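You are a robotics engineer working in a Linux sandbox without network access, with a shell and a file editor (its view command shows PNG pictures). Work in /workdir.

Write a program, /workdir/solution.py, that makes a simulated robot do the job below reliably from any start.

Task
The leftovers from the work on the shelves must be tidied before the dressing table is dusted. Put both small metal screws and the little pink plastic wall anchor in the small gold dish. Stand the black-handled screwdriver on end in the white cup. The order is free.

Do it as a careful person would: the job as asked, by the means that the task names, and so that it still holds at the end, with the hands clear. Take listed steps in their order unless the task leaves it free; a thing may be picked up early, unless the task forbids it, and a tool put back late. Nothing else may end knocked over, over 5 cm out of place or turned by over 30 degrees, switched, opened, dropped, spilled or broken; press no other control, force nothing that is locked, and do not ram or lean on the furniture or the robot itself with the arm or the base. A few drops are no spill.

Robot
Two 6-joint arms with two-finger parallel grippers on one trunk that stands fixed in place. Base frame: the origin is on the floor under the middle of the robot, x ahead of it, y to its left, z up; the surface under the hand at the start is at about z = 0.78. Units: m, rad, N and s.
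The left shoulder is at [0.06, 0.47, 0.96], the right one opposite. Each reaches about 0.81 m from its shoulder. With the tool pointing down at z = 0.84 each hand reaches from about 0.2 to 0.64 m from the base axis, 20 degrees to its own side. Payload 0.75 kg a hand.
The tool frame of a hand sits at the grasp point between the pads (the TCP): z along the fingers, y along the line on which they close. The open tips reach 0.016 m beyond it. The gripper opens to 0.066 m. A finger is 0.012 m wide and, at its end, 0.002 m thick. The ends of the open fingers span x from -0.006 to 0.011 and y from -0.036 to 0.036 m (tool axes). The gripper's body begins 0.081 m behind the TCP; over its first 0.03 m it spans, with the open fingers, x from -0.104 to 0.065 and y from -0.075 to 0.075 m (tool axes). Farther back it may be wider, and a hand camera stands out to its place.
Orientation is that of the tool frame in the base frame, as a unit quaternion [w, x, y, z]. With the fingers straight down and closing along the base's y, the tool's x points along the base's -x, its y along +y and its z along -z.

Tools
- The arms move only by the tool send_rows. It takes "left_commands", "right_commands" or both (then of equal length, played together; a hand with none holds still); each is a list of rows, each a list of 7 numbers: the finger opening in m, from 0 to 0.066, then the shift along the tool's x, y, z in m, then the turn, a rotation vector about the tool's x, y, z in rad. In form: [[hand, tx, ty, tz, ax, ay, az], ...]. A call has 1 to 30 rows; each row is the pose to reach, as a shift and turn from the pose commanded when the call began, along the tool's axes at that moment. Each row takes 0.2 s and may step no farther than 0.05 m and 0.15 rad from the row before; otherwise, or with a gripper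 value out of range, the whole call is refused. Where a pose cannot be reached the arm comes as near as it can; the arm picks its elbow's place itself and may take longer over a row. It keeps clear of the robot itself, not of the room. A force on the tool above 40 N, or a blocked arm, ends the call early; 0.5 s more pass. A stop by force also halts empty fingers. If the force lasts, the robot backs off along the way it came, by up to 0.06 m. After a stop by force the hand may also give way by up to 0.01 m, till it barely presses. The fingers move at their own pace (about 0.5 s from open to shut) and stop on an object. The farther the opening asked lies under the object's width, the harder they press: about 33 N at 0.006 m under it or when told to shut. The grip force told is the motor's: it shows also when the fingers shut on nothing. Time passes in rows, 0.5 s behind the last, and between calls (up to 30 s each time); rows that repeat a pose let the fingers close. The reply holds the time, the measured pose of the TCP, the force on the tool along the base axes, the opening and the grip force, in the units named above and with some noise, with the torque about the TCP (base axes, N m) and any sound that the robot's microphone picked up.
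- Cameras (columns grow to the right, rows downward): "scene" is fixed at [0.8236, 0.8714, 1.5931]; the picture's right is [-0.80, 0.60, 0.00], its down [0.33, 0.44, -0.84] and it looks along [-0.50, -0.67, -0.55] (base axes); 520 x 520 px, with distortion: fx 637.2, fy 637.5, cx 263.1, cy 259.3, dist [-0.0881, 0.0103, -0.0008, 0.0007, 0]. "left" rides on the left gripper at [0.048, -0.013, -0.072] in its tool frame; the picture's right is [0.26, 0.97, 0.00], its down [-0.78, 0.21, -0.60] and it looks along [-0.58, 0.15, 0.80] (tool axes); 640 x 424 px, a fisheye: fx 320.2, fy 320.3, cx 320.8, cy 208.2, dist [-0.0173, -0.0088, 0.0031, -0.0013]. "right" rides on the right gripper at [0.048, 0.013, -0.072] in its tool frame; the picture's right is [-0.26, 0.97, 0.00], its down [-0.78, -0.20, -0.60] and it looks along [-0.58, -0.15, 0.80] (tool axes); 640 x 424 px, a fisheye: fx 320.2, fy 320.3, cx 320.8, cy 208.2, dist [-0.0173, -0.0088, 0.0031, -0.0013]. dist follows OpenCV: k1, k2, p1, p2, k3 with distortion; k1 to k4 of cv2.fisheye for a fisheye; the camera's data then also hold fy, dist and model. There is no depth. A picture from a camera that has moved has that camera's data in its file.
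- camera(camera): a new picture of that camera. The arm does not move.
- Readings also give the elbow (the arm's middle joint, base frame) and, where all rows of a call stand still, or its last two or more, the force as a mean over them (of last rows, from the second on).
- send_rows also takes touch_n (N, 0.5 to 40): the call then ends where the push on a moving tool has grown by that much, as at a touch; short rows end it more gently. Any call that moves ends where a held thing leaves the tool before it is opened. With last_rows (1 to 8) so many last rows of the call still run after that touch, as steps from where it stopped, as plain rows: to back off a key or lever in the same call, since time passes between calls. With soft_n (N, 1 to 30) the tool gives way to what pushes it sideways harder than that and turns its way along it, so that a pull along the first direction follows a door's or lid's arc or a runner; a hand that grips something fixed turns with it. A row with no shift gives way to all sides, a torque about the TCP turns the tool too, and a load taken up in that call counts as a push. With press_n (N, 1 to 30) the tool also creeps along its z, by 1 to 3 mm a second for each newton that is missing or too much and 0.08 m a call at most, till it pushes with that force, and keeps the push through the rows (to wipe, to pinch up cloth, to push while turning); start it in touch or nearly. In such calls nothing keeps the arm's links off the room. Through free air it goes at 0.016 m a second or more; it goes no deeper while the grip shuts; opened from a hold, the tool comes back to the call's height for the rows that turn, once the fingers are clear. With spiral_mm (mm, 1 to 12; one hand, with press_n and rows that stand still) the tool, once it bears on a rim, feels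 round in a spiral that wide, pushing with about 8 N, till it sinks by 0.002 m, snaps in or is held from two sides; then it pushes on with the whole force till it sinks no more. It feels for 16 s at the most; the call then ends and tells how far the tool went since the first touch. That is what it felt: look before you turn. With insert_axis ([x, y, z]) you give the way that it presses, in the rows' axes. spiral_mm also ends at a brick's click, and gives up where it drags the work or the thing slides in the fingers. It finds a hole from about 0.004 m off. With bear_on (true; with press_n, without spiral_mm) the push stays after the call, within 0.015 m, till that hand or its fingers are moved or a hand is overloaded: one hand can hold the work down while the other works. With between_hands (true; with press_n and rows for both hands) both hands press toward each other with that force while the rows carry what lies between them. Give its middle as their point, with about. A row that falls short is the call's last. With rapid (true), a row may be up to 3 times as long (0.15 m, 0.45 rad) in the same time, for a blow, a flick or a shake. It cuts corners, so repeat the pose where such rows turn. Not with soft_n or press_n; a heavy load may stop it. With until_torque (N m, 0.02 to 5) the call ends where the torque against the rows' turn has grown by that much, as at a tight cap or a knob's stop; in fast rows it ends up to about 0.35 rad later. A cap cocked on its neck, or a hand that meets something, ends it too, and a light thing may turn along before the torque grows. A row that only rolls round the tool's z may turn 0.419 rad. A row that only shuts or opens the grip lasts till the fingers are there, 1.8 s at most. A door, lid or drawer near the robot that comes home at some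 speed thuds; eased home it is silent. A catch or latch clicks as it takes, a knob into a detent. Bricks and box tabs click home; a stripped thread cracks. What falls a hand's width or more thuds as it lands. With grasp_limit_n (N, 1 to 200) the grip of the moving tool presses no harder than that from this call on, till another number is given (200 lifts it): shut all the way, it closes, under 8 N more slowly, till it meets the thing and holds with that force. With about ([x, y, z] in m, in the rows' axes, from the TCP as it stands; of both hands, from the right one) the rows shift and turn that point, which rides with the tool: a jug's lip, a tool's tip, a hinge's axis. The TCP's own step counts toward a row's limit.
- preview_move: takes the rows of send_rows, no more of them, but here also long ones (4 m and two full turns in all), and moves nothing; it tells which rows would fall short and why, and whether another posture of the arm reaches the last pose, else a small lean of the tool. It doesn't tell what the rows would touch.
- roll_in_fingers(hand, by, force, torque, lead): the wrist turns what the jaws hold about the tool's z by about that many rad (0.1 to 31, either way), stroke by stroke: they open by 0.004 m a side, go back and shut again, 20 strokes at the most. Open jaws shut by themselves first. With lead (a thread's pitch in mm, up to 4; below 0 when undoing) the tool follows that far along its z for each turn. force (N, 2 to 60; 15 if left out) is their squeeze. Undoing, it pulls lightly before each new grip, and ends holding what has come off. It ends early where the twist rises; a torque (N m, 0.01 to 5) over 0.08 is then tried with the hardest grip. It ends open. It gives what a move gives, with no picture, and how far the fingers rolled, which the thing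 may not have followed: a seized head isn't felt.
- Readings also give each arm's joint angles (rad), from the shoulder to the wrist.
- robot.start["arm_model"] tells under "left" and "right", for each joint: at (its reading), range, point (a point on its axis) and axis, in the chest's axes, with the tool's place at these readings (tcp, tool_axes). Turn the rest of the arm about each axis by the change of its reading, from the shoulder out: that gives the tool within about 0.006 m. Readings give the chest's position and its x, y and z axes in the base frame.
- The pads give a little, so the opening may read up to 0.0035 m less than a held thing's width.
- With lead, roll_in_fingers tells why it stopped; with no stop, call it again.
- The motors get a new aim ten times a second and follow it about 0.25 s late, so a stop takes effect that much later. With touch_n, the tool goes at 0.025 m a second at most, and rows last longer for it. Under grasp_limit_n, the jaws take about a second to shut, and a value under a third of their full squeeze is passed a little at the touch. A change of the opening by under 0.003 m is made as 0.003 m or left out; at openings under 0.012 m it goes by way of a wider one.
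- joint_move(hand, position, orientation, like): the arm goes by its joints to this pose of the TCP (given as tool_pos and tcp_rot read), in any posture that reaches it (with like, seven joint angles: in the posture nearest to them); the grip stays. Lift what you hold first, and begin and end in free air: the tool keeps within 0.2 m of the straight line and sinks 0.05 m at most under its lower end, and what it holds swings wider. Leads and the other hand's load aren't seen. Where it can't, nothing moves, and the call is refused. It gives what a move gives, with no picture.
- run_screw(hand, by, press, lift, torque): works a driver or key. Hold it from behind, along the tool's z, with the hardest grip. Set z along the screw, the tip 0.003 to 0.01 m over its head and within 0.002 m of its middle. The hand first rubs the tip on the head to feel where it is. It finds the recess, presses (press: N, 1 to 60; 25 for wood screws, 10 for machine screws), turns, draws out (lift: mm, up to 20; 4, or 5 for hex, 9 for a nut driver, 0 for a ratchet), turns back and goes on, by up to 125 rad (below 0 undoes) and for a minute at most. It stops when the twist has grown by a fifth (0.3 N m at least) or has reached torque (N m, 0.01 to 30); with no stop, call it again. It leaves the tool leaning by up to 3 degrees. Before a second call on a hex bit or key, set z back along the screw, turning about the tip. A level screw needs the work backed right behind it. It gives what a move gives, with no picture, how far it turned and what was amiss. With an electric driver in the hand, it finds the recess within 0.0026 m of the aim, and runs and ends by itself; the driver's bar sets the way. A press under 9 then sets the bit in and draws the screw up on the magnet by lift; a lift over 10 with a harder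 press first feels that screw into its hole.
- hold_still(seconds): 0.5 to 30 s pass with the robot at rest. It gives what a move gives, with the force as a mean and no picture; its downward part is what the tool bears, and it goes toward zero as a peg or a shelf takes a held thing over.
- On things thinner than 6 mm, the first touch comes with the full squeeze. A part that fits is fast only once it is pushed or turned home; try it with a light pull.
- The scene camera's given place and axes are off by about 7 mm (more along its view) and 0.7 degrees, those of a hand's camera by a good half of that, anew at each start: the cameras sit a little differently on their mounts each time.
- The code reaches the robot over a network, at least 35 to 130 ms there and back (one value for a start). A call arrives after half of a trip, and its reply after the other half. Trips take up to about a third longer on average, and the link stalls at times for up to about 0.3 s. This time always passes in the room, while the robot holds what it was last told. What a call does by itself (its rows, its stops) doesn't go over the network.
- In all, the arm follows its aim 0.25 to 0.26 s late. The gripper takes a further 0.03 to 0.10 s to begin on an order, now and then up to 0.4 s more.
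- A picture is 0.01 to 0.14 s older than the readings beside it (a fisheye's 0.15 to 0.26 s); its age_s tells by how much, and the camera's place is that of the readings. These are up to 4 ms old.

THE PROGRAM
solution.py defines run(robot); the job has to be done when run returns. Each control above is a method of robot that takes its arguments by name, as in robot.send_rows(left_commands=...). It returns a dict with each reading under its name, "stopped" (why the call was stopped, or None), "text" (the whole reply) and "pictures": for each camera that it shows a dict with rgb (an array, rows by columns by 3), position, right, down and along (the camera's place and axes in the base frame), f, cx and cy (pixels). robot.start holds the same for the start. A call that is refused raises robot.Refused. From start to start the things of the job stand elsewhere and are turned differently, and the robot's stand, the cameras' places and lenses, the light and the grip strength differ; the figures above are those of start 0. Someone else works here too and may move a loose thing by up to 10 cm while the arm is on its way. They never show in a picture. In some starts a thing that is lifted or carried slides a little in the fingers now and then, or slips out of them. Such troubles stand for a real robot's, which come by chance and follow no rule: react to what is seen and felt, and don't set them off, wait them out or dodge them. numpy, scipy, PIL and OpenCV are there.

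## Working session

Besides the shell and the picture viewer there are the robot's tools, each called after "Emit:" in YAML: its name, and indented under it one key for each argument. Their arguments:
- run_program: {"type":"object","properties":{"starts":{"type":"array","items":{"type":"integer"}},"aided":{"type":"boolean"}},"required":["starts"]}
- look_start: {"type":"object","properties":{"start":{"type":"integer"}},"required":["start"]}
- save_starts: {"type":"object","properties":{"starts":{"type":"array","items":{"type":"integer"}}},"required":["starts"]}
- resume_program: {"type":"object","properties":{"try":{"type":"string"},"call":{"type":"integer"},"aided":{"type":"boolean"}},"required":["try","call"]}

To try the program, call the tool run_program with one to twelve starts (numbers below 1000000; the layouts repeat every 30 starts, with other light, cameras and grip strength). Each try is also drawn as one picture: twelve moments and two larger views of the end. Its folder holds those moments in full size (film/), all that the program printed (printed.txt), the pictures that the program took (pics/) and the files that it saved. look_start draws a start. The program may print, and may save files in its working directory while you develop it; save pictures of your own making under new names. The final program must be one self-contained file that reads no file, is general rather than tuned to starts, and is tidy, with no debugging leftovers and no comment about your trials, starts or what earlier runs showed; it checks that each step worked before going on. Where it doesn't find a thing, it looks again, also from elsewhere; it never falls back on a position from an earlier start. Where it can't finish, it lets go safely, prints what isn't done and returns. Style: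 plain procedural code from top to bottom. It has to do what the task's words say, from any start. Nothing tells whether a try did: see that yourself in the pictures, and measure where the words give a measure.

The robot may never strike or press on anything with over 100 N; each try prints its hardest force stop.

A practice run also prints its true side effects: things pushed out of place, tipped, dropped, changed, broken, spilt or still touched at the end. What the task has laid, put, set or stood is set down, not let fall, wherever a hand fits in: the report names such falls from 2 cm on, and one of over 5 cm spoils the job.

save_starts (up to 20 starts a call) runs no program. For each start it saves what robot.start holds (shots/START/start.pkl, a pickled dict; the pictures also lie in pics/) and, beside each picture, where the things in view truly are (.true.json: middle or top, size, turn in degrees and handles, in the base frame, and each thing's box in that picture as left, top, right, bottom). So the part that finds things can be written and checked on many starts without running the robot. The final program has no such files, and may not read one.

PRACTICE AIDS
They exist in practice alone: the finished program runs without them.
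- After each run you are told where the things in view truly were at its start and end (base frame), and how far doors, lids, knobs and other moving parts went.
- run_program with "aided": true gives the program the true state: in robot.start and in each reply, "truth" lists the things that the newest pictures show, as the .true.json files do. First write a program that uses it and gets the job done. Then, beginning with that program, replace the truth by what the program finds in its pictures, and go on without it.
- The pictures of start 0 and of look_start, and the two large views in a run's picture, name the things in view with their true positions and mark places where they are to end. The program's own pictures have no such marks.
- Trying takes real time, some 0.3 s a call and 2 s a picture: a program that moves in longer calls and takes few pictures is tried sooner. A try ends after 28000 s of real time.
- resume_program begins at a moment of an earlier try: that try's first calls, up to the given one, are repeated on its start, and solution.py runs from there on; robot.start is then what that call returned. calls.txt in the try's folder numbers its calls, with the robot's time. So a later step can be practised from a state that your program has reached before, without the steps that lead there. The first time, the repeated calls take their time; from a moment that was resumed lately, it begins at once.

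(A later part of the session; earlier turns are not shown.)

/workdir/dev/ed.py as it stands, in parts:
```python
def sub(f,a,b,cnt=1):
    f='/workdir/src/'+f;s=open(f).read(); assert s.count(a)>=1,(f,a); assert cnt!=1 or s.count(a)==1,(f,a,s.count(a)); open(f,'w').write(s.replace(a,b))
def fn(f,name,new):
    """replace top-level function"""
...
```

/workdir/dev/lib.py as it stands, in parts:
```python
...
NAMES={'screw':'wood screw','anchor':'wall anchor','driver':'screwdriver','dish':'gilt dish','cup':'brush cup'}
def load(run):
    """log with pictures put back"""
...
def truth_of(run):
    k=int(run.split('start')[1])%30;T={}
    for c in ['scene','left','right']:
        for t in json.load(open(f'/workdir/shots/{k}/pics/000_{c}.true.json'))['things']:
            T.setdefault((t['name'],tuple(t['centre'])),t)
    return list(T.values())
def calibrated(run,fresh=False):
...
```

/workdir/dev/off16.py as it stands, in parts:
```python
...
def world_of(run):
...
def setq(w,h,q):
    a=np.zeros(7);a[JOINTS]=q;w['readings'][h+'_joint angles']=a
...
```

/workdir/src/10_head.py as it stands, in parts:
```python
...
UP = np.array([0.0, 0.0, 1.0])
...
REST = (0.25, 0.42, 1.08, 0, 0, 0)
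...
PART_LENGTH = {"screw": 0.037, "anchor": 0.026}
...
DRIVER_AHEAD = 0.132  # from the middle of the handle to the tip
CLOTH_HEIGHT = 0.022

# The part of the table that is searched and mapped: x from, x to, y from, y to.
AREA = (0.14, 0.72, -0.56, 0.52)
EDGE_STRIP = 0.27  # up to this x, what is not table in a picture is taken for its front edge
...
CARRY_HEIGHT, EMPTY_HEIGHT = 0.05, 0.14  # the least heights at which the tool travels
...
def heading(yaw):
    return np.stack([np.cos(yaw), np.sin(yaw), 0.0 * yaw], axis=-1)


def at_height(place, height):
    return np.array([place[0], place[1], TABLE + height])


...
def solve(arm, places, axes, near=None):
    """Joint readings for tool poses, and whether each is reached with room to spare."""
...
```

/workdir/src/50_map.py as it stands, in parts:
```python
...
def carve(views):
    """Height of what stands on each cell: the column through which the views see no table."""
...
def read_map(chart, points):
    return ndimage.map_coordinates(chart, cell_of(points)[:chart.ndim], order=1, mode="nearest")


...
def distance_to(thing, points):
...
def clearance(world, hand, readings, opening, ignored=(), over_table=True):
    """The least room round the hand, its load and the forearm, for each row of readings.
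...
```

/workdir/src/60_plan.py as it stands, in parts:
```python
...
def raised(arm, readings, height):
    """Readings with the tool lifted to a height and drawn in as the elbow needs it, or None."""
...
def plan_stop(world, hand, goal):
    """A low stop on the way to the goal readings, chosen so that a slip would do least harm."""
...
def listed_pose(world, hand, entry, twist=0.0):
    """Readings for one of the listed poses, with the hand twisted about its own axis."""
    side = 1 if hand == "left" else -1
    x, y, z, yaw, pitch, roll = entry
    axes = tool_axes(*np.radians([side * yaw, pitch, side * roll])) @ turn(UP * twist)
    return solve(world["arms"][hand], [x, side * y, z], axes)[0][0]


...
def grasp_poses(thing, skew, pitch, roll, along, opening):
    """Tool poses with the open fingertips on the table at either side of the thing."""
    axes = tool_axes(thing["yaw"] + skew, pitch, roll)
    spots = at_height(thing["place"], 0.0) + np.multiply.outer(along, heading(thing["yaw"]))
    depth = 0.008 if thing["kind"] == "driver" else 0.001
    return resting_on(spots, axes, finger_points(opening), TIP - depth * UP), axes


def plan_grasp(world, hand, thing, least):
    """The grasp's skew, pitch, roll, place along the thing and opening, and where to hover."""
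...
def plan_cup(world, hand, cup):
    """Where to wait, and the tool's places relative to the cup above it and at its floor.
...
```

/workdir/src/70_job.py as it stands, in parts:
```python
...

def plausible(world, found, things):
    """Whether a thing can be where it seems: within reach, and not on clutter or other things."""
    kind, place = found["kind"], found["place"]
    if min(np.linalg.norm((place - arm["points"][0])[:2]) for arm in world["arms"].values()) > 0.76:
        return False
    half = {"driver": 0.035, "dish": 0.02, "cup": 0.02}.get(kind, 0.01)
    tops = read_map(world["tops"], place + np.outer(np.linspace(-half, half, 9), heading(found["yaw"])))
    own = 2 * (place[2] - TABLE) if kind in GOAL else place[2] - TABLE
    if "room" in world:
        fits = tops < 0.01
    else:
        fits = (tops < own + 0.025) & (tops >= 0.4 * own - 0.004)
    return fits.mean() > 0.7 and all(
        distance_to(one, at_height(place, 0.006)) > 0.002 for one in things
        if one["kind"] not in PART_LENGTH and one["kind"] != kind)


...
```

```bash
cd /workdir && cat src/30_camera.py src/40_find.py
```

```text
# ---------------------------------------------------------------- the hand cameras

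def lens_angle(picture, angle):
    k, square = picture["dist"], angle * angle
    return 1 + square * (k[0] + square * (k[1] + square * (k[2] + square * k[3])))


def to_pixels(picture, points):
    """Fisheye pixels of points given in the camera's own frame."""
    radius = np.hypot(points[..., 0], points[..., 1]) + 1e-9
    angle = np.minimum(np.arctan2(radius, points[..., 2]), 1.5)
    scale = angle * lens_angle(picture, angle) / radius
    return np.stack([picture["cx"] + picture["f"] * scale * points[..., 0],
                     picture["cy"] + picture["fy"] * scale * points[..., 1]], axis=-1)


def to_rays(picture, pixels):
    """Unit rays, in the camera's own frame, through fisheye pixels."""
    flat = (pixels - [picture["cx"], picture["cy"]]) / [picture["f"], picture["fy"]]
    radius = np.linalg.norm(flat, axis=-1, keepdims=True) + 1e-9
    angle = radius
    for _ in range(8):
        angle = radius / lens_angle(picture, angle)
    return np.concatenate([np.sin(angle) * flat / radius, np.cos(angle)], axis=-1)


def project(view, points):
    return to_pixels(view["picture"], (points - view["place"]) @ view["axes"])


def project_from_tool(arm, picture, points):
    return to_pixels(picture, (points - arm["camera_place"]) @ arm["camera_axes"])


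def sample(image, pixels):
    pixels = pixels.astype(np.float32)
    return cv2.remap(image, pixels[..., 0], pixels[..., 1], cv2.INTER_LINEAR)


def take_picture(world, hand):
    """A picture taken at rest, with the readings that go with it."""
    world["readings"] = world["robot"].hold_still(seconds=0.5)
    picture = world["robot"].camera(camera=hand)["pictures"][hand]
    axes = np.array([picture["right"], picture["down"], picture["along"]]).T
    return {"hand": hand, "picture": picture, "joints": joints(world, hand),
            "opening": world["readings"][hand + "_width"], "load": world["arms"][hand]["load"],
            "read_place": np.array(picture["position"]),
            "read_axes": Rotation.from_matrix(axes).as_matrix()}


def camera_poses(arm, views):
    """Calibrated camera places and axes of one hand's views.

    The third result is what must be added to a place seen in a view to steer there by the
    joint readings, which differ a little from the camera's reading.
    """
    readings = np.array([view["joints"] for view in views])
    read_tcp, read_tool, _, _ = chain(arm, readings)
    tcp, tool = tool_poses(arm, readings)
    correction = tool @ read_tool.transpose(0, 2, 1)
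    seen_tool = np.array([view["read_axes"] for view in views]) @ arm["read_camera_axes"].T
    seen_tcp = np.array([view["read_place"] for view in views]) - seen_tool @ arm["read_camera_place"]
    slack = np.einsum("nij,nj->ni", correction, read_tcp - seen_tcp)
    seen_tool = correction @ seen_tool
    return tcp - slack + seen_tool @ arm["camera_place"], seen_tool @ arm["camera_axes"], slack


def hand_mask(arm, view):
    """The pixels that the fingers and their load hide."""
    picture = view["picture"]
    mask = np.zeros(picture["rgb"].shape[:2], np.uint8)
    for side in (-1, 1):
        corners = project_from_tool(arm, picture, finger_sections(view["opening"], side))
        for pair in zip(corners[:-1], corners[1:]):
            cv2.fillConvexPoly(mask, cv2.convexHull(np.vstack(pair).round().astype(np.int32)), 1)
    for point in view["load"]:
        gripped = np.linalg.norm(point - view["load"][0]) < HANDLE_LENGTH
        radius = view["opening"] / 2 + 0.003 if gripped else 0.006
        size = picture["f"] * radius / np.linalg.norm(point - arm["camera_place"])
        cv2.circle(mask, project_from_tool(arm, picture, point).round().astype(int), int(size), 1, -1)
    return cv2.dilate(mask, np.ones((5, 5), np.uint8)) > 0


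def develop(world, view):
    """Add the calibrated pose, the usable pixels and colours in which the table is white."""
    arm, picture = world["arms"][view["hand"]], view["picture"]
    view["place"], view["axes"], view["slack"] = (value[0] for value in camera_poses(arm, [view]))
    rgb = cv2.GaussianBlur(picture["rgb"].astype(np.float32), (0, 0), 0.6)
    rows, columns = np.indices(rgb.shape[:2])
    usable = ~hand_mask(arm, view)
    usable &= np.hypot(columns - picture["cx"], rows - picture["cy"]) < 1.03 * picture["f"]
    light = rgb.mean(axis=2)
    white = np.median(rgb[usable & (light > 0.85 * np.percentile(light[usable], 85))], axis=0)
    view["colours"], view["usable"] = rgb / white, usable.astype(np.float32)
    return view


def look(world, hand):
    return develop(world, take_picture(world, hand))


# ---------------------------------------------------------------- calibration

def fit_camera_place(arm, views):
    """Find the camera's place on the hand from the outline of the open fingertips."""
    picture = views[0]["picture"]
    light = np.percentile([view["picture"]["rgb"].mean(axis=2) for view in views], 75, axis=0)
    light = np.minimum(light / np.percentile(light, 80), 0.8).astype(np.float32)
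    light = cv2.GaussianBlur(light, (0, 0), 1.5)
    edges = (([-0.002, 0.0, 0.016], [0.007, 0.0, 0.016], [0, 0, 1]),
             ([-0.002, 0.0, 0.016], [-0.0135, 0.0034, -0.014], [-1, 0, 0]),
             ([0.007, 0.0041, 0.016], [0.0132, 0.0168, -0.014], [1, 1, 0]))
    points, normals = [], []
    for side, (first, last, outward) in itertools.product((-1, 1), edges):
        line = (np.linspace(first, last, 8)[1:-1] + [0, OPEN / 2, 0]) * [1, side, 1]
        pixels = project_from_tool(arm, picture, line)
        outside = project_from_tool(arm, picture, line + 0.001 * np.array(outward) * [1, side, 1])
        normal = unit(pixels[-1] - pixels[0])[::-1] * [1, -1]
        points.append(line)
        normals.append(np.outer(np.sign((outside - pixels) @ normal), normal))
    points, normals = np.vstack(points), np.vstack(normals)
    for reach, step, width in ((0.015, 0.001, 2.5), (0.0012, 0.0002, 1.5)):
        places = arm["camera_place"] + box_points([-reach] * 3, [reach] * 3, step + 1e-9)
        pixels = to_pixels(picture, (points - places[:, None]) @ arm["camera_axes"])
        contrast = sample(light, pixels + width * normals) - sample(light, pixels - width * normals)
        arm["camera_place"] = places[contrast.mean(axis=1).argmax()]


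def match_features(world, views):
    """Rows of: first view, second view, ray in the first, ray in the second."""
    sift = cv2.SIFT_create(1200, contrastThreshold=0.02)
    features = []
    for view in views:
        mask = cv2.erode(develop(world, view)["usable"].astype(np.uint8), np.ones((11, 11)))
        grey = cv2.cvtColor(view["picture"]["rgb"], cv2.COLOR_RGB2GRAY)
        spots, marks = sift.detectAndCompute(grey, mask)
        if len(spots) > 2:
            rays = to_rays(view["picture"], np.array([spot.pt for spot in spots]) - 0.25)
            features.append((len(features), rays, np.sqrt(marks / marks.sum(axis=1, keepdims=True))))
        else:
            features.append((len(features), None, None))
    matches = [np.zeros((0, 8))]
    for (a, rays_a, marks_a), (b, rays_b, marks_b) in itertools.combinations(features, 2):
        if rays_a is None or rays_b is None:
            continue
        distance = np.sqrt(np.maximum(2 - 2 * marks_a @ marks_b.T, 0))
        partner, ranked = distance.argmin(axis=1), np.partition(distance, 1, axis=1)
        good = ranked[:, 0] < 0.8 * ranked[:, 1]
        good &= distance.argmin(axis=0)[partner] == np.arange(len(partner))
        matches.append(np.c_[np.tile([a, b], (good.sum(), 1)), rays_a[good], rays_b[partner[good]]])
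    return np.vstack(matches)


def calibrate(world, views):
    """Fit the joints' offsets, the cameras' mounts and the arms' places to the views.

    Matched features must lie on rays that meet. Returns whether enough of them do.
    """
    views = sorted(views, key=lambda view: HANDS.index(view["hand"]))
    own = {hand: [view for view in views if view["hand"] == hand] for hand in HANDS}
    tips = {}
    for hand, arm in world["arms"].items():
        tcp, tool, _, _ = chain(arm, [view["joints"] for view in own[hand]])
        places = np.array([view["read_place"] for view in own[hand]]) - tcp
        axes = tool.transpose(0, 2, 1) @ np.array([view["read_axes"] for view in own[hand]])
        arm["read_camera_place"] = arm["camera_place"] = np.einsum("nji,nj->i", tool, places) / len(tcp)
        arm["read_camera_axes"] = arm["camera_axes"] = Rotation.from_matrix(axes).mean().as_matrix()
        fit_camera_place(arm, own[hand])
        tips[hand] = (TIP - arm["camera_place"]) @ arm["camera_axes"]
    matches = match_features(world, views)
    spread = np.tile([0.018, 0.009, 0.009] + [0.045] * 3 + [0.006] * 3 + [0.0015] * 3, 2)

    def misses(values):
        poses = []
        for hand, part in zip(HANDS, (values * spread).reshape(2, 12)):
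            arm = world["arms"][hand]
            arm["offsets"], arm["shift"] = part[:6], part[9:]
            arm["camera_axes"] = arm["read_camera_axes"] @ turn(part[6:9])
            arm["camera_place"] = TIP - arm["camera_axes"] @ tips[hand]
            poses.append(camera_poses(arm, own[hand]))
        places, axes, _ = (np.concatenate(pair) for pair in zip(*poses))
        a, b = matches[:, 0].astype(int), matches[:, 1].astype(int)
        ray_a = np.einsum("nij,nj->ni", axes[a], matches[:, 2:5])
        ray_b = np.einsum("nij,nj->ni", axes[b], matches[:, 5:8])
        across_a, across_b = (np.cross(places[b] - places[a], ray) for ray in (ray_a, ray_b))
        size = np.sqrt(np.sum(across_a ** 2 + across_b ** 2, axis=1)) + 1e-9
        return views[0]["picture"]["f"] * np.sum(across_a * ray_b, axis=1) / size

    def residuals(values, scale):
        miss = misses(values)
        return np.r_[scale * np.sign(miss) * np.sqrt(np.log1p((miss / scale) ** 2)), values]

    values = np.zeros(24)
    matches = matches[np.abs(misses(values)) < 70]
    for scale in (12.0, 4.0, 1.2):
        values = least_squares(residuals, values, args=(scale,), max_nfev=25).x
    miss = np.abs(misses(values))
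    for view in views:
        develop(world, view)
    note('calibrated', np.sum(miss < 1.0), [np.round(a['offsets'] * 1000).tolist() for a in world['arms'].values()])
    return np.sum(miss < 1.0) > 300


# ---------------------------------------------------------------- finding things

def grid(area, step, height):
    x, y = np.meshgrid(np.arange(area[0], area[1], step), np.arange(area[2], area[3], step),
                       indexing="ij")
    return np.stack([x, y, np.full_like(x, TABLE + height)], axis=-1)


def around(place, reach):
    return place[0] - reach, place[0] + reach, place[1] - reach, place[1] + reach


def top_view(view, height, area=AREA, steepest=0.45):
    """The picture laid onto a level plane: the points, their colours and which are seen."""
    points = grid(area, PIXEL, height)
    pixels = project(view, points)
    seen = sample(view["usable"], pixels) > 0.99
    seen &= unit(view["place"] - points)[..., 2] > steepest
    return points, sample(view["colours"], pixels), seen


def tints(colours):
    """Lightness, redness and yellowness; the table has 1, 0 and 0."""
    light = colours.mean(axis=-1)
    scale = np.maximum(light, 0.3)
    return (light, (colours[..., 0] - colours[..., 1]) / scale,
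            (colours[..., 0] - colours[..., 2]) / scale)


def is_table(colours):
    light, red, yellow = tints(colours)
    return (light > 0.4) & (np.abs(red) < 0.06) & (np.abs(yellow) < 0.12)


def disc(size):
    return cv2.getStructuringElement(cv2.MORPH_ELLIPSE, (size, size))


def blobs(mask, least, most, margin):
    """Each connected patch with a fitting pixel count, as a window and the patch within it."""
    count, labels, stats, _ = cv2.connectedComponentsWithStats(mask.astype(np.uint8))
    for label in range(1, count):
        left, top, width, height, size = stats[label]
        if least <= size <= most:
            window = (slice(max(top - margin, 0), top + height + margin),
                      slice(max(left - margin, 0), left + width + margin))
            yield window, labels[window] == label


def border(patch, inner, outer):
    distance = ndimage.distance_transform_edt(~patch)
    return (distance > inner) & (distance <= outer)


def stick(points):
    """Middle, yaw, length and mean width of a long patch of points."""
    mean = points.mean(axis=0)
    axis = np.linalg.svd(points - mean, full_matrices=False)[2][0]
    along = (points - mean) @ axis
    across = (points - mean) @ np.cross(UP, axis)
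    return (mean + axis * (along.min() + along.max()) / 2, np.arctan2(axis[1], axis[0]),
            np.ptp(along) + PIXEL, np.sqrt(12) * across.std())


def sighting(kind, place, yaw, view, quality):
    weight = quality / np.linalg.norm(view["place"] - place) ** 2
    return {"kind": kind, "place": place, "yaw": yaw, "view": view, "weight": weight}


def see_parts(view, area=AREA):
    """Screws (thin and dark) and anchors (short and pink) that lie free on the table."""
    points, colours, seen = top_view(view, PART_AXIS, area)
    light, red, yellow = tints(colours)
    dark = 1 - light / np.maximum(cv2.morphologyEx(light, cv2.MORPH_CLOSE, disc(13)), 0.05)
    pink = cv2.GaussianBlur(red, (0, 0), 0.8)
    table = is_table(colours)
    found = []
    for kind, signal, floor, widths in (("screw", dark, 0.2, (0.002, 0.008)),
                                        ("anchor", pink, 0.04, (0.003, 0.012))):
        for window, patch in blobs((signal > floor) & seen, 45, 520, 8):
            level = np.percentile(signal[window][patch], 85)
            core = patch & (signal[window] > 0.45 * level)
            place, yaw, length, width = stick(points[window][core])
            if not (0.75 < length / PART_LENGTH[kind] < 1.25 and widths[0] < width < widths[1]):
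                continue
            redness, yellowness = red[window][core].mean(), yellow[window][core].mean()
            if kind == "screw":
                right_colour = level > 0.3 and redness < 0.07 and abs(yellowness) < 0.16
            else:
                right_colour = (level > 0.06 and yellowness < 2 * redness
                                and light[window][core].mean() > 0.5)
            whole = seen[window][border(core, 0, 2)].all()
            free = table[window][border(core, 3, 7) & seen[window]]
            if right_colour and whole and free.size and free.mean() > 0.85:
                found.append(sighting(kind, place, yaw, view, 1.0))
    return found


def see_driver(view, area=AREA):
    """A black bar of the handle's size with a waist and a shaft at one end.

    Its place is the middle of the handle, and its yaw points to the shaft.
    """
    points, colours, seen = top_view(view, HANDLE_RADIUS, area, steepest=0.33)
    light, red, _ = tints(colours)
    black = cv2.morphologyEx(((light < 0.36) & seen).astype(np.uint8), cv2.MORPH_OPEN, disc(9))
    found = []
    for window, patch in blobs(black, 1300, 3600, 10):
        place, yaw, length, width = stick(points[window][patch])
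        if not (0.85 < length / HANDLE_LENGTH < 1.32 and 0.017 < width < 0.036
                and abs(red[window][patch].mean()) < 0.1
                and seen[window][border(patch, 0, 3)].mean() > 0.85):
            continue
        along = (points[window][patch] - place) @ heading(yaw)
        ahead, behind = (np.sum(np.abs(along - side * 0.034) < 0.006) for side in (1, -1))
        if min(ahead, behind) > 0.9 * max(ahead, behind):
            continue
        yaw += np.pi * (ahead > behind)
        strip = place + (np.arange(0.056, 0.1, 0.002)[:, None, None] * heading(yaw)
                         + np.arange(-0.008, 0.0085, 0.001)[:, None] * heading(yaw + np.pi / 2))
        pixels = project(view, strip)
        shown = sample(view["usable"], pixels).min(axis=1) > 0.99
        profile = sample(view["colours"], pixels).mean(axis=2)[shown]
        if shown.sum() < 5 or np.median(np.ptp(profile, axis=1)) > 0.1:
            found.append(sighting("driver", place, yaw, view, 1.0))
    return found


def ring_kernel(inner, outer):
    steps = np.arange(-60, 61) * PIXEL
    radius = np.hypot(*np.meshgrid(steps, steps))
    ring = ((radius >= inner) & (radius < outer)).astype(np.float32)
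    return ring / ring.sum()


def fit_rim(view, kind, place):
    """Fit the dish's or the cup's rim: its middle, and the shares of it found and in view.

    Outward, the dish's gold ends at the rim, and the cup's grey inside gives way to white.
    """
    radius, least = (DISH_RADIUS, 0.25) if kind == "dish" else (CUP_BORE, 0.06)
    spokes = heading(np.arange(72) * np.pi / 36)
    for reach in (0.008, 0.004, 0.003):
        radii = radius + np.arange(-reach - 0.0015, reach + 0.0016, 0.0005)
        pixels = project(view, place + spokes[:, None] * radii[:, None])
        light, _, yellow = tints(sample(view["colours"], pixels))
        profile = -np.clip(yellow / 0.35, 0, 1) if kind == "dish" else np.log(np.maximum(light, 0.22))
        rise = profile[:, 6:] - profile[:, :-6]
        shown = sample(view["usable"], pixels).min(axis=1) > 0.99
        good = shown & (rise.max(axis=1) > least)
        if good.sum() < 12:
            return place, 0.0, shown.mean()
        edge = (place + spokes * radii[3 + rise.argmax(axis=1), None])[good, :2]
        fit = least_squares(lambda c: np.linalg.norm(edge - c, axis=1) - radius, place[:2],
                            loss="cauchy", f_scale=0.001, x_scale=0.001)
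        place = np.r_[fit.x, place[2]]
    return place, np.sum(np.abs(fit.fun) < 0.002) / len(spokes), shown.mean()


def rim_is_gone(view, vessel):
    """Whether the view shows enough of where the rim was to tell that it is no longer there."""
    place, found, shown = fit_rim(view, vessel["kind"], vessel["place"])
    note("rim", vessel["kind"], found, shown, np.linalg.norm(place - vessel["place"]))
    return shown > 0.28 and (found < 0.45 * shown or np.linalg.norm(place - vessel["place"]) > 0.008)


def peaks(score, least, count):
    score = score.copy()
    for _ in range(count):
        row, column = np.unravel_index(score.argmax(), score.shape)
        if score[row, column] < least:
            return
        yield row, column
        score[max(row - 40, 0):row + 40, max(column - 40, 0):column + 40] = -1


def see_dish(view, area=AREA):
    """A golden ring of the dish's size with nothing golden round it."""
    points, colours, seen = top_view(view, DISH_HEIGHT, area)
    _, red, yellow = tints(colours)
    gold = ((yellow > 0.2) & (red < 0.65 * yellow) & seen).astype(np.float32)
    shares = []
    for ring in (ring_kernel(0.026, DISH_RADIUS), ring_kernel(DISH_RADIUS, 0.05)):
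        shown = cv2.filter2D(seen.astype(np.float32), -1, ring)
        shares.append(cv2.filter2D(gold, -1, ring) / np.maximum(shown, 0.4))
    found = []
    for spot in peaks(shares[0] - shares[1], 0.6, 2):
        place, share, _ = fit_rim(view, "dish", points[spot])
        if share > 0.36:
            found.append(sighting("dish", place, 0.0, view, share ** 2))
    return found


def see_cup(view, area=AREA):
    """A grey round opening inside a lighter rim, at the height of the cup."""
    if view["place"][2] < TABLE + CUP_HEIGHT + 0.05:
        return []
    points, colours, seen = top_view(view, CUP_HEIGHT, area, steepest=0.35)
    light, red, yellow = tints(colours)
    pale = seen & (light > 0.22) & (np.abs(red) < 0.14) & (np.abs(yellow) < 0.3)
    smooth = np.log(np.maximum(cv2.GaussianBlur(light, (0, 0), 1.2), 0.05))
    slope = np.stack(np.gradient(smooth))
    slope *= cv2.erode(pale.astype(np.uint8), disc(5)) / (np.linalg.norm(slope, axis=0) + 0.015)
    ring = ring_kernel(CUP_BORE - 0.002, CUP_BORE + 0.002)
    outward = np.indices(ring.shape) - 60.0
    outward /= np.linalg.norm(outward, axis=0) + 1e-9
    score = sum(cv2.filter2D(part, -1, ring * way) for part, way in zip(slope, outward))
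    found = []
    for spot in peaks(score, 0.25, 2):
        place, share, _ = fit_rim(view, "cup", points[spot])
        if share > 0.5:
            found.append(sighting("cup", place, 0.0, view, share ** 2))
    return found


def opening_view(view, vessel, height, radius):
    """A dish's or cup's inside, laid onto a level plane: points, tints and which of them count."""
    points, colours, seen = top_view(view, height, around(vessel["place"], 0.045))
    inside = np.linalg.norm((points - vessel["place"])[..., :2], axis=-1) < radius
    return points, *tints(colours), seen & inside


def count_lines(points):
    normals = heading(np.arange(0, np.pi, 0.06))
    count = 0
    while len(points):
        across = normals @ points.T
        support = (np.abs(across[:, :, None] - across[:, None]) < 0.0011).sum(axis=2)
        note("line", support.max())
        if support.max() < 28:
            break
        angle, point = np.unravel_index(support.argmax(), support.shape)
        points = points[np.abs(across[angle] - across[angle, point]) > 0.004]
        count += 1
    return count


def count_in_dish(view, dish):
    """How many screws (dark lines) and anchors (a pink patch) show in the dish."""
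    points, light, red, yellow, inside = opening_view(view, dish, DISH_FLOOR + PART_AXIS, 0.028)
    pink = inside & (red > 0.08) & (yellow < 1.7 * red) & (light > 0.35)
    dark = inside & (light < 0.7 * cv2.morphologyEx(light, cv2.MORPH_CLOSE, disc(15))) & (yellow < 0.5)
    note("dish areas", int(dark.sum()), int(pink.sum()), int(inside.sum()))
    return {"screw": count_lines(points[dark & ~ndimage.binary_dilation(pink)]),
            "anchor": int(pink.sum() > 50)}


def count_in_cup(view, cup):
    """One screwdriver if something black and thick rises through the cup's opening."""
    _, light, _, _, inside = opening_view(view, cup, CUP_HEIGHT, CUP_BORE)
    black = inside & (light < min(0.36, 0.6 * np.median(np.r_[light[inside], 0.5])))
    note("cup area", int(cv2.morphologyEx(black.astype(np.uint8), cv2.MORPH_OPEN, disc(9)).sum()))
    return {"driver": int(cv2.morphologyEx(black.astype(np.uint8), cv2.MORPH_OPEN, disc(9)).sum() > 120)}


def handle_sits_right(arm, view):
    """Whether the picture is black all along where the held handle is thought to be."""
    core = np.linspace(arm["load"][1], arm["load"][7], 20)[:, None] + np.outer([-3, 3], [0, 0.001, 0])
    light = sample(view["colours"], project_from_tool(arm, view["picture"], core)).mean(axis=2)
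    note("handle", np.mean(light < 0.4), np.percentile(light, 85))
    return np.mean(light < 0.4) > 0.85


def gather(sightings):
    """Merge sightings of the same thing from different views, the best supported first."""
    groups = []
    for one in sorted(sightings, key=lambda one: -one["weight"]):
        for group in groups:
            if (group[0]["kind"] == one["kind"] and abs(np.cos(group[0]["yaw"] - one["yaw"])) > 0.94
                    and np.linalg.norm(group[0]["place"] - one["place"]) < 0.012):
                group.append(one)
                break
        else:
            groups.append([one])
    things = []
    for group in groups:
        weights = np.array([one["weight"] for one in group])
        ways = np.array([heading(one["yaw"]) for one in group])
        agree = np.sign(ways @ ways[0])
        way = (weights * agree) @ ways * np.sign(weights @ agree)
        things.append({"kind": group[0]["kind"], "yaw": np.arctan2(way[1], way[0]),
                       "place": np.average([one["place"] for one in group], axis=0, weights=weights),
                       "sightings": group, "contents": [], "tries": 0})
    return sorted(things, key=lambda thing: -len(thing["sightings"]))


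def level(world, views):
    """Shift both arms' frames so that the small parts are seen on the table from every view."""
    parts = gather([one for view in views for one in see_parts(view)])
    slants, misses = [np.array([0.3])], [np.zeros(1)]
    for part in parts[:3]:
        places = np.array([one["place"] for one in part["sightings"]])
        rays = np.array([one["view"]["place"] for one in part["sightings"]]) - places
        slant = rays[:, :2] / rays[:, 2:]
        slants.append((slant - slant.mean(axis=0)).ravel())
        misses.append((places - places.mean(axis=0))[:, :2].ravel())
    slants, misses = np.concatenate(slants), np.concatenate(misses)
    for arm in world["arms"].values():
        arm["shift"] = arm["shift"] + UP * (slants @ misses) / (slants @ slants)
    for view in views:
        develop(world, view)
```

```bash
cd /workdir && cat dev/rec.py dev/brief.py dev/off16.py dev/lib.py dev/ed.py dev/build.sh; ls runs | tail -30
```

```text
# ================= development recorder
import pickle as _pickle, time as _time, traceback as _tb
_LOG = []
def note(*a):
    _LOG.append(('note', a))
    with open('notes.txt', 'a') as f:
        print(len([1 for e in _LOG if e[0] not in ('note',)]) - 1, *[np.round(x, 4) if isinstance(x, (np.ndarray, float)) else x for x in a], file=f)
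class _Rec:
    def __init__(self, robot):
        self._r = robot; self.start = robot.start; self.Refused = robot.Refused
        self._keep('start', {}, robot.start)
    def _keep(self, name, kw, r):
        r = dict(r); r['pictures'] = {c: {k: v for k, v in p.items() if k != 'rgb'} for c, p in r.get('pictures', {}).items()}
        _LOG.append((name, kw, r))
    def __getattr__(self, name):
        def call(**kw):
            r = getattr(self._r, name)(**kw); self._keep(name, kw, r)
            if r.get('stopped'): note('STOPPED', name, r['stopped'])
            return r
        return call
_run = run
def run(robot):
    t = _time.process_time()
    try:
        _run(_Rec(robot))
    except Exception:
        note(_tb.format_exc()); raise
    finally:
        note('cpu', _time.process_time() - t)
        _pickle.dump(_LOG, open('log.pkl', 'wb'))
import sys,glob,re
for pat in sys.argv[1:]:
  for d in sorted(glob.glob('/workdir/runs/'+pat+'*')):
    out=[]
    for l in open(d+'/notes.txt'):
        l=l.strip();w=l.split(' ',2)
        if len(w)<2: out.append(l);continue
        k=w[1]
        if k=='dish' and 'area' in l: out.append('D'+'/'.join(l.split()[3:5]));continue
        if k=='cup' and 'area' in l: out.append('C'+l.split()[3]);continue
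        if k in('route','choice','dish','cup'):
            if k=='route' and float(l.split()[4])<-0.004 and sum('route' in o for o in out)<3: out.append(l[:60])
            continue
        if k=='settled':
            if float(l.split()[-1])>5 and l.split()[-2]=='6': out.append(l)
            continue
        if k in('touch','no','calibrated','cpu'): continue
        if k=='late':
            if 'True' not in l: out.append(l)
            continue
        if k=='grasp':
            g=re.sub(r'[\[\]]|\.(?=[ \]])','',re.sub(r'\s+',' ',w[2].split(' ',2)[2])).strip().replace(' ',',')
            if not out or not out[-1].endswith(g): out.append('g'+g)
            continue
        if k=='follow':
            e=[float(x) for x in re.findall(r'\[([^\]]*)\]',l)[1].split()]
            if max(map(abs,e))>6: out.append(f'{w[0]} MOVED {l.split()[2]} {l.split()[3][0]} {e[:2]}')
            continue
        if k=='stock': out.append(w[0]+' stock '+' '.join(a[0]+b for a,b in re.findall(r"\('(\w+)', (\d+)",l)));continue
        if k=='====': 
            if out and out[-1][0]=='g': out.pop()
            out.append('\n  '+w[0]+' '+w[2].upper());continue
        if k=='at':
            z=float(l.strip(']').split()[-1])
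            if abs(z)>2: out.append(f'dz{z}')
            continue
        if k=='in':
            z=float(l.strip(']').split()[-1]); out.append(f'in{z}');continue
        if k=='closed': out.append('w'+w[2].split()[0]);continue
        if k=='not': out.append(w[0]+' unseen '+l.split()[3]);continue
        out.append(re.sub(r'\s+',' ',l)[:120])
    print(d.split('/')[-1],' '.join(out),open(d+'/printed.txt').read()[:300].strip())
exec(open('/workdir/dev/lib.py').read())
def note(*a):
    if a[0] in('stop','stock'): print('   #',*[np.round(x,3).tolist() if isinstance(x,(np.ndarray,float)) else x for x in a])
def world_of(run):
    w,V,L=calibrated(run);f=f'/workdir/runs/{run}/tops.npy'
    if not os.path.exists(f): np.save(f,carve(V[:16]))
    w['tops']=np.load(f);w['things']=[];w['done']=dict.fromkeys(GOAL,0)
    g=f'/workdir/runs/{run}/things.pkl'
    if not os.path.exists(g):
        take_stock(w,V[:16]);pickle.dump([{**t,'sightings':len(t['sightings'])} for t in w['things']],open(g,'wb'))
    w['things']=pickle.load(open(g,'rb'));map_clutter(w);w['readings']=dict(L[0][2])
    return w,V,L
def setq(w,h,q):
    a=np.zeros(7);a[JOINTS]=q;w['readings'][h+'_joint angles']=a
if __name__=='__main__' and len(sys.argv)>1:
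  ims=[]
  for run in sys.argv[1:]:
    w,V,L=world_of(run);print(run)
    im=cv2.resize(cv2.applyColorMap((np.minimum(w['tops']*1750,255)).astype(np.uint8),cv2.COLORMAP_BONE),None,fx=2,fy=2,interpolation=0)
    P=lambda p:tuple((cell_of(p)[[1,0]]*2).astype(int).tolist())
    for v in w['things'][:2]: cv2.circle(im,P(v['place']),20,(0,255,255),1)
    all_=w['things']
    for o in all_[2:]:
        h='right' if o['kind']=='driver' else 'left';arm=w['arms'][h];setq(w,h,listed_pose(w,h,REST))
        w['things']=all_ if h=='left' else all_[:3]
        g=plan_grasp(w,h,o,0.002)
        if g is None: print('  NONE',o['kind']);continue
        p,R=grasp_poses(o,*g[0]);way=heading(o['yaw'])
        line=o['place']+np.outer(np.linspace(-0.046,0.132,15) if h=='right' else np.linspace(-0.018,0.018,4),way)
        arm['load']=(line-p)@R*[1,0,1];w['things']=[x for x in w['things'] if x is not o]
        q=solve(arm,p+0.02*UP,R,g[1])[0][0];setq(w,h,q)
        goal=(plan_cup(w,h,all_[1]) if h=='right' else plan_dish(w,h,all_[0]))[0]
        t=time.time();s=plan_stop(w,h,goal);t=time.time()-t;stops=[q]
        if s is not None: stops+=plan_route(w,h,s,0.023);setq(w,h,s)
        stops+=plan_route(w,h,goal,0.023)
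        print('  ',o['kind'],round(t,1),'heights',[int((z-TABLE)*1000) for z in tool_poses(arm,np.array(stops))[0][:,2]])
        for a,b in zip(stops,stops[1:]):
            for pp,RR in zip(*tool_poses(arm,np.linspace(a,b,6))):
                e=arm['load'][[0,-1]]@RR.T+pp;c=(0,255,0) if pp[2]<TABLE+0.075 else (0,0,255);cv2.line(im,P(e[0]),P(e[1]),c,1)
        arm['load']=NO_LOAD
    ims.append(im[::-1,::-1][:,40:-40])
  while len(ims)%3: ims.append(0*ims[0])
  cv2.imwrite('view/a.png',np.vstack([np.hstack(ims[i:i+3]) for i in range(0,len(ims),3)]))
import sys,pickle,time,glob,json,os,numpy as np
exec(''.join(open(f).read() for f in sorted(glob.glob('/workdir/src/*.py'))))
np.set_printoptions(precision=1,suppress=True,linewidth=190)
def note(*a): print('   #',*[np.round(x,4).tolist() if isinstance(x,(np.ndarray,float)) else x for x in a])
NAMES={'screw':'wood screw','anchor':'wall anchor','driver':'screwdriver','dish':'gilt dish','cup':'brush cup'}
def load(run):
    """log with pictures put back"""
    L=[e for e in pickle.load(open(f'/workdir/runs/{run}/log.pkl','rb')) if e[0]!='note']
    files=[f for f in sorted(glob.glob(f'/workdir/runs/{run}/pics/*.png'),key=lambda f:int(os.path.basename(f).split('_')[0])) if not os.path.basename(f).startswith('000')]
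    k=0
    for n,kw,r in L[1:]:
        if n=='camera':
            p=r['pictures'][kw['camera']];assert kw['camera'] in files[k]
            p['rgb']=cv2.imread(files[k])[...,::-1].copy();p['file']=files[k];k+=1
    return L
def views_of(L):
    V=[]
    for i,(n,kw,r) in enumerate(L):
        if 'left_tool_pos' in r: last=r
        if n=='camera':
            h=kw['camera'];p=r['pictures'][h]
            V.append(dict(hand=h,picture=p,call=i,joints=np.array(last[h+'_joint angles'])[JOINTS],opening=last[h+'_width'],load=NO_LOAD,read_place=np.array(p['position']),read_axes=Rotation.from_matrix(np.array([p['right'],p['down'],p['along']]).T).as_matrix()))
    return V
def truth_of(run):
    k=int(run.split('start')[1])%30;T={}
    for c in ['scene','left','right']:
        for t in json.load(open(f'/workdir/shots/{k}/pics/000_{c}.true.json'))['things']:
            T.setdefault((t['name'],tuple(t['centre'])),t)
    return list(T.values())
def calibrated(run,fresh=False):
    L=load(run);V=views_of(L);f=f'/workdir/runs/{run}/arms.pkl'
    w={'arms':{h:new_arm(L[0][2],h) for h in HANDS},'readings':[r for n,k,r in L if 'left_tool_pos' in r][-1]}
    if os.path.exists(f) and not fresh:
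        w['arms']=pickle.load(open(f,'rb'))
    else:
        w['miss']=calibrate(w,V[:16]);level(w,V[:16]);pickle.dump(w['arms'],open(f,'wb'))
    for v in V: develop(w,v)
    return w,V,L
def sub(f,a,b,cnt=1):
    f='/workdir/src/'+f;s=open(f).read(); assert s.count(a)>=1,(f,a); assert cnt!=1 or s.count(a)==1,(f,a,s.count(a)); open(f,'w').write(s.replace(a,b))
def fn(f,name,new):
    """replace top-level function"""
    import re
    f='/workdir/src/'+f;s=open(f).read();i=s.index('def '+name+'(')
    m=re.search(r'\n\n\n(?=\S)',s[i:]);j=i+m.start() if m else len(s.rstrip('\n'))
    if new: s=s[:i]+new.strip('\n')+s[j:]
    else: s=s[:i]+s[j+3:]
    open(f,'w').write(s)
cd /workdir; cat src/*.py dev/rec.py > solution.py; python -m py_compile solution.py; rm -rf __pycache__
004_start5
004_start8
005_start4
005_start8
006_start14
007_start30
007_start35
007_start36
007_start55
007_start57
007_start59
008_start39
009_start60
009_start61
009_start62
009_start63
009_start64
009_start65
010_start66
010_start67
010_start68
010_start70
010_start71
010_start72
010_start73
010_start74
010_start75
010_start76
010_start77
010_start78
```

```bash
cd /workdir && python - <<'E'
exec(open('dev/ed.py').read())
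fn('70_job.py','plausible','''
def plausible(world, found, things):
    """Whether a thing can be where it seems: within reach, and not on clutter or other things."""
    kind, place = found["kind"], found["place"]
    if min(np.linalg.norm((place - arm["points"][0])[:2]) for arm in world["arms"].values()) > 0.76:
        return False
    half = {"driver": 0.035, "dish": 0.02, "cup": 0.02}.get(kind, 0.01)
    tops = read_map(world["tops"], place + np.outer(np.linspace(-half, half, 9), heading(found["yaw"])))
    lowest, highest = (-1.0, 0.01) if "room" in world else CARVED_HEIGHT[kind]
    return np.mean((tops > lowest) & (tops < highest)) > 0.7 and all(
        distance_to(one, at_height(place, 0.006)) > 0.002 for one in things
        if one["kind"] not in PART_LENGTH and one["kind"] != kind)
''')
sub('10_head.py','CLOTH_HEIGHT = 0.022\n','''CLOTH_HEIGHT = 0.022
CARVED_HEIGHT = {"dish": (-1.0, 0.05), "cup": (-1.0, 0.15), "driver": (0.005, 0.048),
                 "screw": (-1.0, 0.031), "anchor": (-1.0, 0.031)}  # what the map may show there
''')
E
rm runs/*/things.pkl; time python dev/off16.py 010_start{66,67,68,70,74,76}
```

```text
   # stock [('dish', 8, [0.456, 0.254]), ('cup', 8, [0.479, -0.224]), ('driver', 4, [0.359, -0.096]), ('screw', 5, [0.547, 0.224]), ('screw', 4, [0.42, 0.162]), ('anchor', 8, [0.41, 0.059])]
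010_start66
   # stop [0.33, -0.06, 0.83] -40.0 0.144 0.133
   driver 0.5 heights [37, 49, 49, 49, 249, 279, 279]
   screw 0.7 heights [37, 49, 67, 67]
   # stop [0.42, 0.18, 0.83] 0.0 0.009 0.008
   screw 0.4 heights [35, 49, 49, 49, 69, 69, 66]
   # stop [0.45, 0.18, 0.83] 20.0 0.017 0.017
   anchor 0.4 heights [35, 49, 49, 49, 69, 69, 66]
   # stock [('dish', 9, [0.38, 0.302]), ('cup', 4, [0.391, -0.282]), ('driver', 6, [0.396, 0.072]), ('screw', 7, [0.537, 0.236]), ('screw', 6, [0.276, 0.168]), ('anchor', 7, [0.266, 0.127])]
010_start67
   driver 0.6 heights [37, 149, 279, 279]
   # stop [0.45, 0.26, 0.83] 80.0 0.02 0.02
   screw 0.4 heights [36, 49, 49, 49, 69, 69, 66]
   # stop [0.33, 0.22, 0.83] 0.0 0.015 0.014
   screw 0.4 heights [35, 49, 49, 49, 69, 69, 66]
   # stop [0.33, 0.22, 0.83] -60.0 0.017 0.016
   anchor 0.4 heights [36, 49, 49, 49, 69, 69, 66]
   # stock [('cup', 6, [0.471, -0.327]), ('driver', 7, [0.42, -0.076]), ('screw', 7, [0.396, 0.002]), ('screw', 7, [0.437, -0.011]), ('anchor', 9, [0.335, -0.029])]
010_start68Traceback (most recent call last):
  File "/workdir/dev/off16.py", line 32, in <module>
    goal=(plan_cup(w,h,all_[1]) if h=='right' else plan_dish(w,h,all_[0]))[0]
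         ~~~~~~~~~~~~~~~~~~~~~~~~~~~~~~~~~~~~~~~~~~~~~~~~~~~~~~~~~~~~~~~~~^^^
TypeError: 'NoneType' object is not subscriptable

real	0m38.013s
user	0m35.551s
sys	0m2.863s
```

```bash
cd /workdir && cat > dev/off17.py <<'E'
exec(open('/workdir/dev/lib.py').read())
def note(*a): pass
for run in sys.argv[1:]:
    w,V,L=calibrated(run);f=f'/workdir/runs/{run}/tops.npy'
    if not os.path.exists(f): np.save(f,carve(V[:16]))
    tops=np.load(f);T=truth_of(run);out=[]
    for k,n in NAMES.items():
        for t in T:
            if n in t['name']:
                p=np.array(t['centre'])
                c=np.array([p+[dx,dy,0] for dx in (-0.02,-0.01,0,0.01,0.02) for dy in (0,)])
                out.append(f"{k} {np.round(read_map(tops,c)*1000).astype(int).tolist()}")
    print(run,*[o for o in out if o[:3] in('dis','cup')])
E
python dev/off17.py 010_start{66,67,68,70,71,72,73,74,75,76,77,78} 009_start{60,61,62,63,64,65}
```

```text
010_start66 dish [37, 40, 33, 34, 37] cup [0, 0, 0, 0, 0]
010_start67 dish [29, 34, 31, 32, 38] cup [0, 0, 0, 0, 0]
010_start68 dish [50, 46, 46, 45, 40] cup [0, 0, 0, 0, 0]
010_start70 dish [16, 0, 0, 0, 46] cup [0, 0, 0, 0, 0]
010_start71 dish [65, 42, 27, 32, 36] cup [0, 0, 0, 0, 0]
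010_start72 dish [45, 0, 0, 0, 40] cup [0, 0, 0, 0, 0]
010_start73 dish [8, 0, 0, 10, 41] cup [0, 0, 0, 0, 0]
010_start74 dish [44, 42, 44, 42, 36] cup [0, 0, 0, 0, 0]
010_start75 dish [28, 32, 26, 32, 44] cup [0, 0, 0, 0, 0]
010_start76 dish [49, 50, 35, 0, 28] cup [0, 0, 0, 0, 0]
010_start77 dish [50, 54, 54, 52, 45] cup [0, 0, 0, 0, 0]
010_start78 dish [52, 56, 32, 52, 46] cup [0, 0, 0, 0, 0]
009_start60 dish [37, 32, 34, 32, 44] cup [0, 0, 0, 0, 0]
009_start61 dish [30, 32, 40, 48, 42] cup [0, 0, 0, 0, 0]
009_start62 dish [8, 0, 0, 47, 43] cup [0, 0, 0, 0, 0]
009_start63 dish [61, 51, 35, 39, 35] cup [0, 0, 0, 0, 0]
009_start64 dish [62, 44, 41, 41, 38] cup [0, 0, 0, 0, 0]
009_start65 dish [58, 40, 40, 39, 40] cup [0, 0, 0, 0, 0]
```

```bash
cd /workdir && python - <<'E'
exec(open('dev/ed.py').read())
sub('10_head.py','"dish": (-1.0, 0.05)','"dish": (-1.0, 0.1)')
E
rm runs/*/things.pkl; time python dev/off16.py 010_start{66,67,68,70,74,76}
```

```text
   # stock [('dish', 8, [0.456, 0.254]), ('cup', 8, [0.479, -0.224]), ('driver', 4, [0.359, -0.096]), ('screw', 5, [0.547, 0.224]), ('screw', 4, [0.42, 0.162]), ('anchor', 8, [0.41, 0.059])]
010_start66
   # stop [0.33, -0.06, 0.83] -40.0 0.144 0.133
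   driver 0.4 heights [37, 49, 49, 49, 249, 279, 279]
   screw 0.8 heights [37, 49, 67, 67]
   # stop [0.42, 0.18, 0.83] 0.0 0.009 0.008
   screw 0.4 heights [35, 49, 49, 49, 69, 69, 66]
   # stop [0.45, 0.18, 0.83] 20.0 0.017 0.017
   anchor 0.4 heights [35, 49, 49, 49, 69, 69, 66]
   # stock [('dish', 9, [0.38, 0.302]), ('cup', 4, [0.391, -0.282]), ('driver', 6, [0.396, 0.072]), ('screw', 7, [0.537, 0.236]), ('screw', 6, [0.276, 0.168]), ('anchor', 7, [0.266, 0.127])]
010_start67
   driver 0.6 heights [37, 149, 279, 279]
   # stop [0.45, 0.26, 0.83] 80.0 0.02 0.02
   screw 0.4 heights [36, 49, 49, 49, 69, 69, 66]
   # stop [0.33, 0.22, 0.83] 0.0 0.015 0.014
   screw 0.4 heights [35, 49, 49, 49, 69, 69, 66]
   # stop [0.33, 0.22, 0.83] -60.0 0.017 0.016
   anchor 0.4 heights [36, 49, 49, 49, 69, 69, 66]
   # stock [('dish', 12, [0.471, 0.095]), ('cup', 6, [0.471, -0.327]), ('driver', 7, [0.42, -0.076]), ('screw', 7, [0.396, 0.002]), ('screw', 7, [0.437, -0.011]), ('anchor', 9, [0.335, -0.029])]
010_start68
   # stop [0.36, -0.26, 0.83] -100.0 0.121 0.108
   driver 0.4 heights [36, 49, 49, 49, 189, 275, 275]
   # stop [0.42, 0.02, 0.83] 20.0 0.011 0.01
   screw 0.4 heights [36, 49, 49, 49, 69, 69, 67]
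   # stop [0.45, 0.02, 0.83] 40.0 0.012 0.01
   screw 0.4 heights [35, 49, 49, 49, 69, 69, 64]
   # stop [0.42, 0.02, 0.83] -40.0 0.015 0.014
   anchor 0.4 heights [36, 49, 49, 49, 69, 69, 67]
   # stock [('dish', 6, [0.278, 0.257]), ('cup', 4, [0.354, -0.288]), ('driver', 5, [0.358, -0.105]), ('screw', 9, [0.365, 0.03]), ('screw', 7, [0.482, 0.134]), ('anchor', 10, [0.262, 0.038])]
010_start70
   # stop [0.33, -0.1, 0.83] -80.0 0.095 0.09
   driver 0.4 heights [37, 49, 49, 49, 209, 277, 277]
   # stop [0.3, 0.18, 0.83] -20.0 0.02 0.02
   screw 0.4 heights [35, 49, 49, 49, 69, 69, 66]
   # stop [0.36, 0.22, 0.83] -40.0 0.02 0.02
   screw 0.4 heights [35, 49, 49, 49, 69, 69, 66]
   # stop [0.3, 0.18, 0.83] -100.0 0.017 0.016
   anchor 0.4 heights [36, 49, 49, 49, 69, 69, 66]
   # stock [('dish', 9, [0.444, 0.221]), ('cup', 4, [0.373, -0.238]), ('driver', 8, [0.446, -0.042]), ('screw', 10, [0.495, 0.009]), ('screw', 8, [0.352, 0.008]), ('anchor', 8, [0.439, 0.024])]
010_start74
   # stop [0.33, -0.14, 0.83] -100.0 0.118 0.107
   driver 0.5 heights [36, 49, 49, 49, 209, 266, 266]
   # stop [0.45, 0.14, 0.83] -80.0 0.017 0.017
   screw 0.5 heights [37, 49, 49, 49, 89, 89, 66]
   # stop [0.42, 0.14, 0.83] 0.0 0.019 0.019
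   screw 0.4 heights [35, 49, 49, 49, 69, 69, 66]
   # stop [0.45, 0.14, 0.83] 80.0 0.015 0.015
   anchor 0.4 heights [36, 49, 49, 49, 69, 69, 67]
   # stock [('dish', 7, [0.42, 0.256]), ('cup', 8, [0.481, -0.236]), ('driver', 9, [0.455, 0.038]), ('screw', 7, [0.339, 0.083]), ('screw', 7, [0.389, 0.076]), ('anchor', 6, [0.418, -0.091])]
010_start76
   # stop [0.45, -0.02, 0.83] 0.0 0.099 0.093
   driver 0.4 heights [37, 49, 49, 49, 209, 265, 265]
   # stop [0.39, 0.18, 0.83] 20.0 0.015 0.015
   screw 0.4 heights [35, 49, 49, 49, 69, 69, 66]
   # stop [0.42, 0.18, 0.83] 0.0 0.016 0.015
   screw 0.4 heights [35, 49, 49, 49, 69, 69, 66]
   # stop [0.39, 0.1, 0.83] 100.0 0.024 0.021
   anchor 0.5 heights [37, 49, 49, 49, 89, 89, 66]
real	1m20.853s
user	1m19.417s
sys	0m3.331s
```

View /workdir/view/a.png

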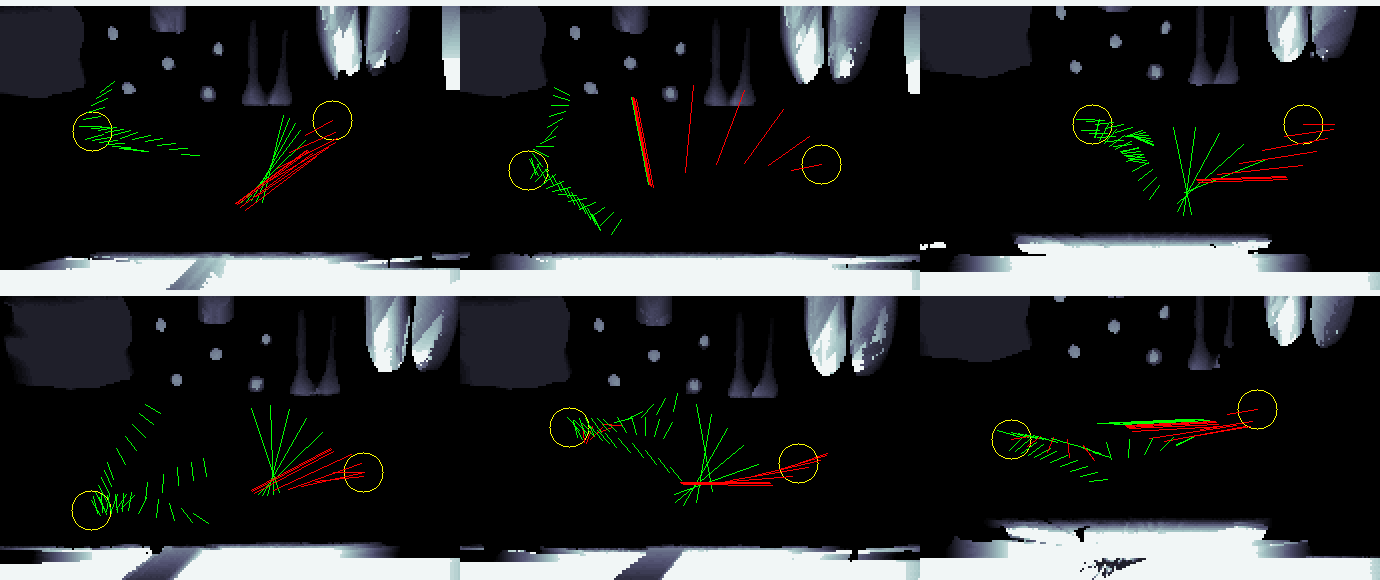

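```bash
cd /workdir && cat > dev/off18.py <<'E'
import sys;A=sys.argv[1:];sys.argv=sys.argv[:1]
exec(open('/workdir/dev/off16.py').read())
w,V,L=world_of(A[0]);all_=w['things'];o=all_[2];h='right';arm=w['arms'][h];setq(w,h,listed_pose(w,h,REST))
w['things']=all_[:3];g=plan_grasp(w,h,o,0.002);print(np.degrees(g[0][:3]),o['place']*1000,np.degrees(o['yaw']))
p,R=grasp_poses(o,*g[0]);way=heading(o['yaw'])
line=o['place']+np.outer(np.linspace(-0.046,0.132,15),way)
arm['load']=(line-p)@R*[1,0,1];w['things']=all_[:2]
q=solve(arm,p+0.02*UP,R,g[1])[0][0];setq(w,h,q);print(q)
print('room now',clearance(w,h,q,0.025)*1000,'low',raised(arm,q,CARRY_HEIGHT))
goal=plan_cup(w,h,all_[1])[0]
_s=spare_room
def spare_room(*a):
    r=_s(*a);print('%.0f'%(r*1000),end=' ');return r
print(plan_stop(w,h,goal))
E
python dev/off18.py 010_start67
```

```text
[ 0. 30.  0.] [396.2  72.2 791.5] 10.943127858912677
[ 1.2  1.   0.9 -0.5  1.   1.2]
room now [20.] low [ 1.2  0.9  0.9 -0.5  1.   1.2]
-18 -24 -24 -21 -24 -24 -24 -40 -24 -58 -24 -22 -17 -24 -24 -58 -23 -24 -13 -24 -24 -62 -24 -24 -24 -24 None
```

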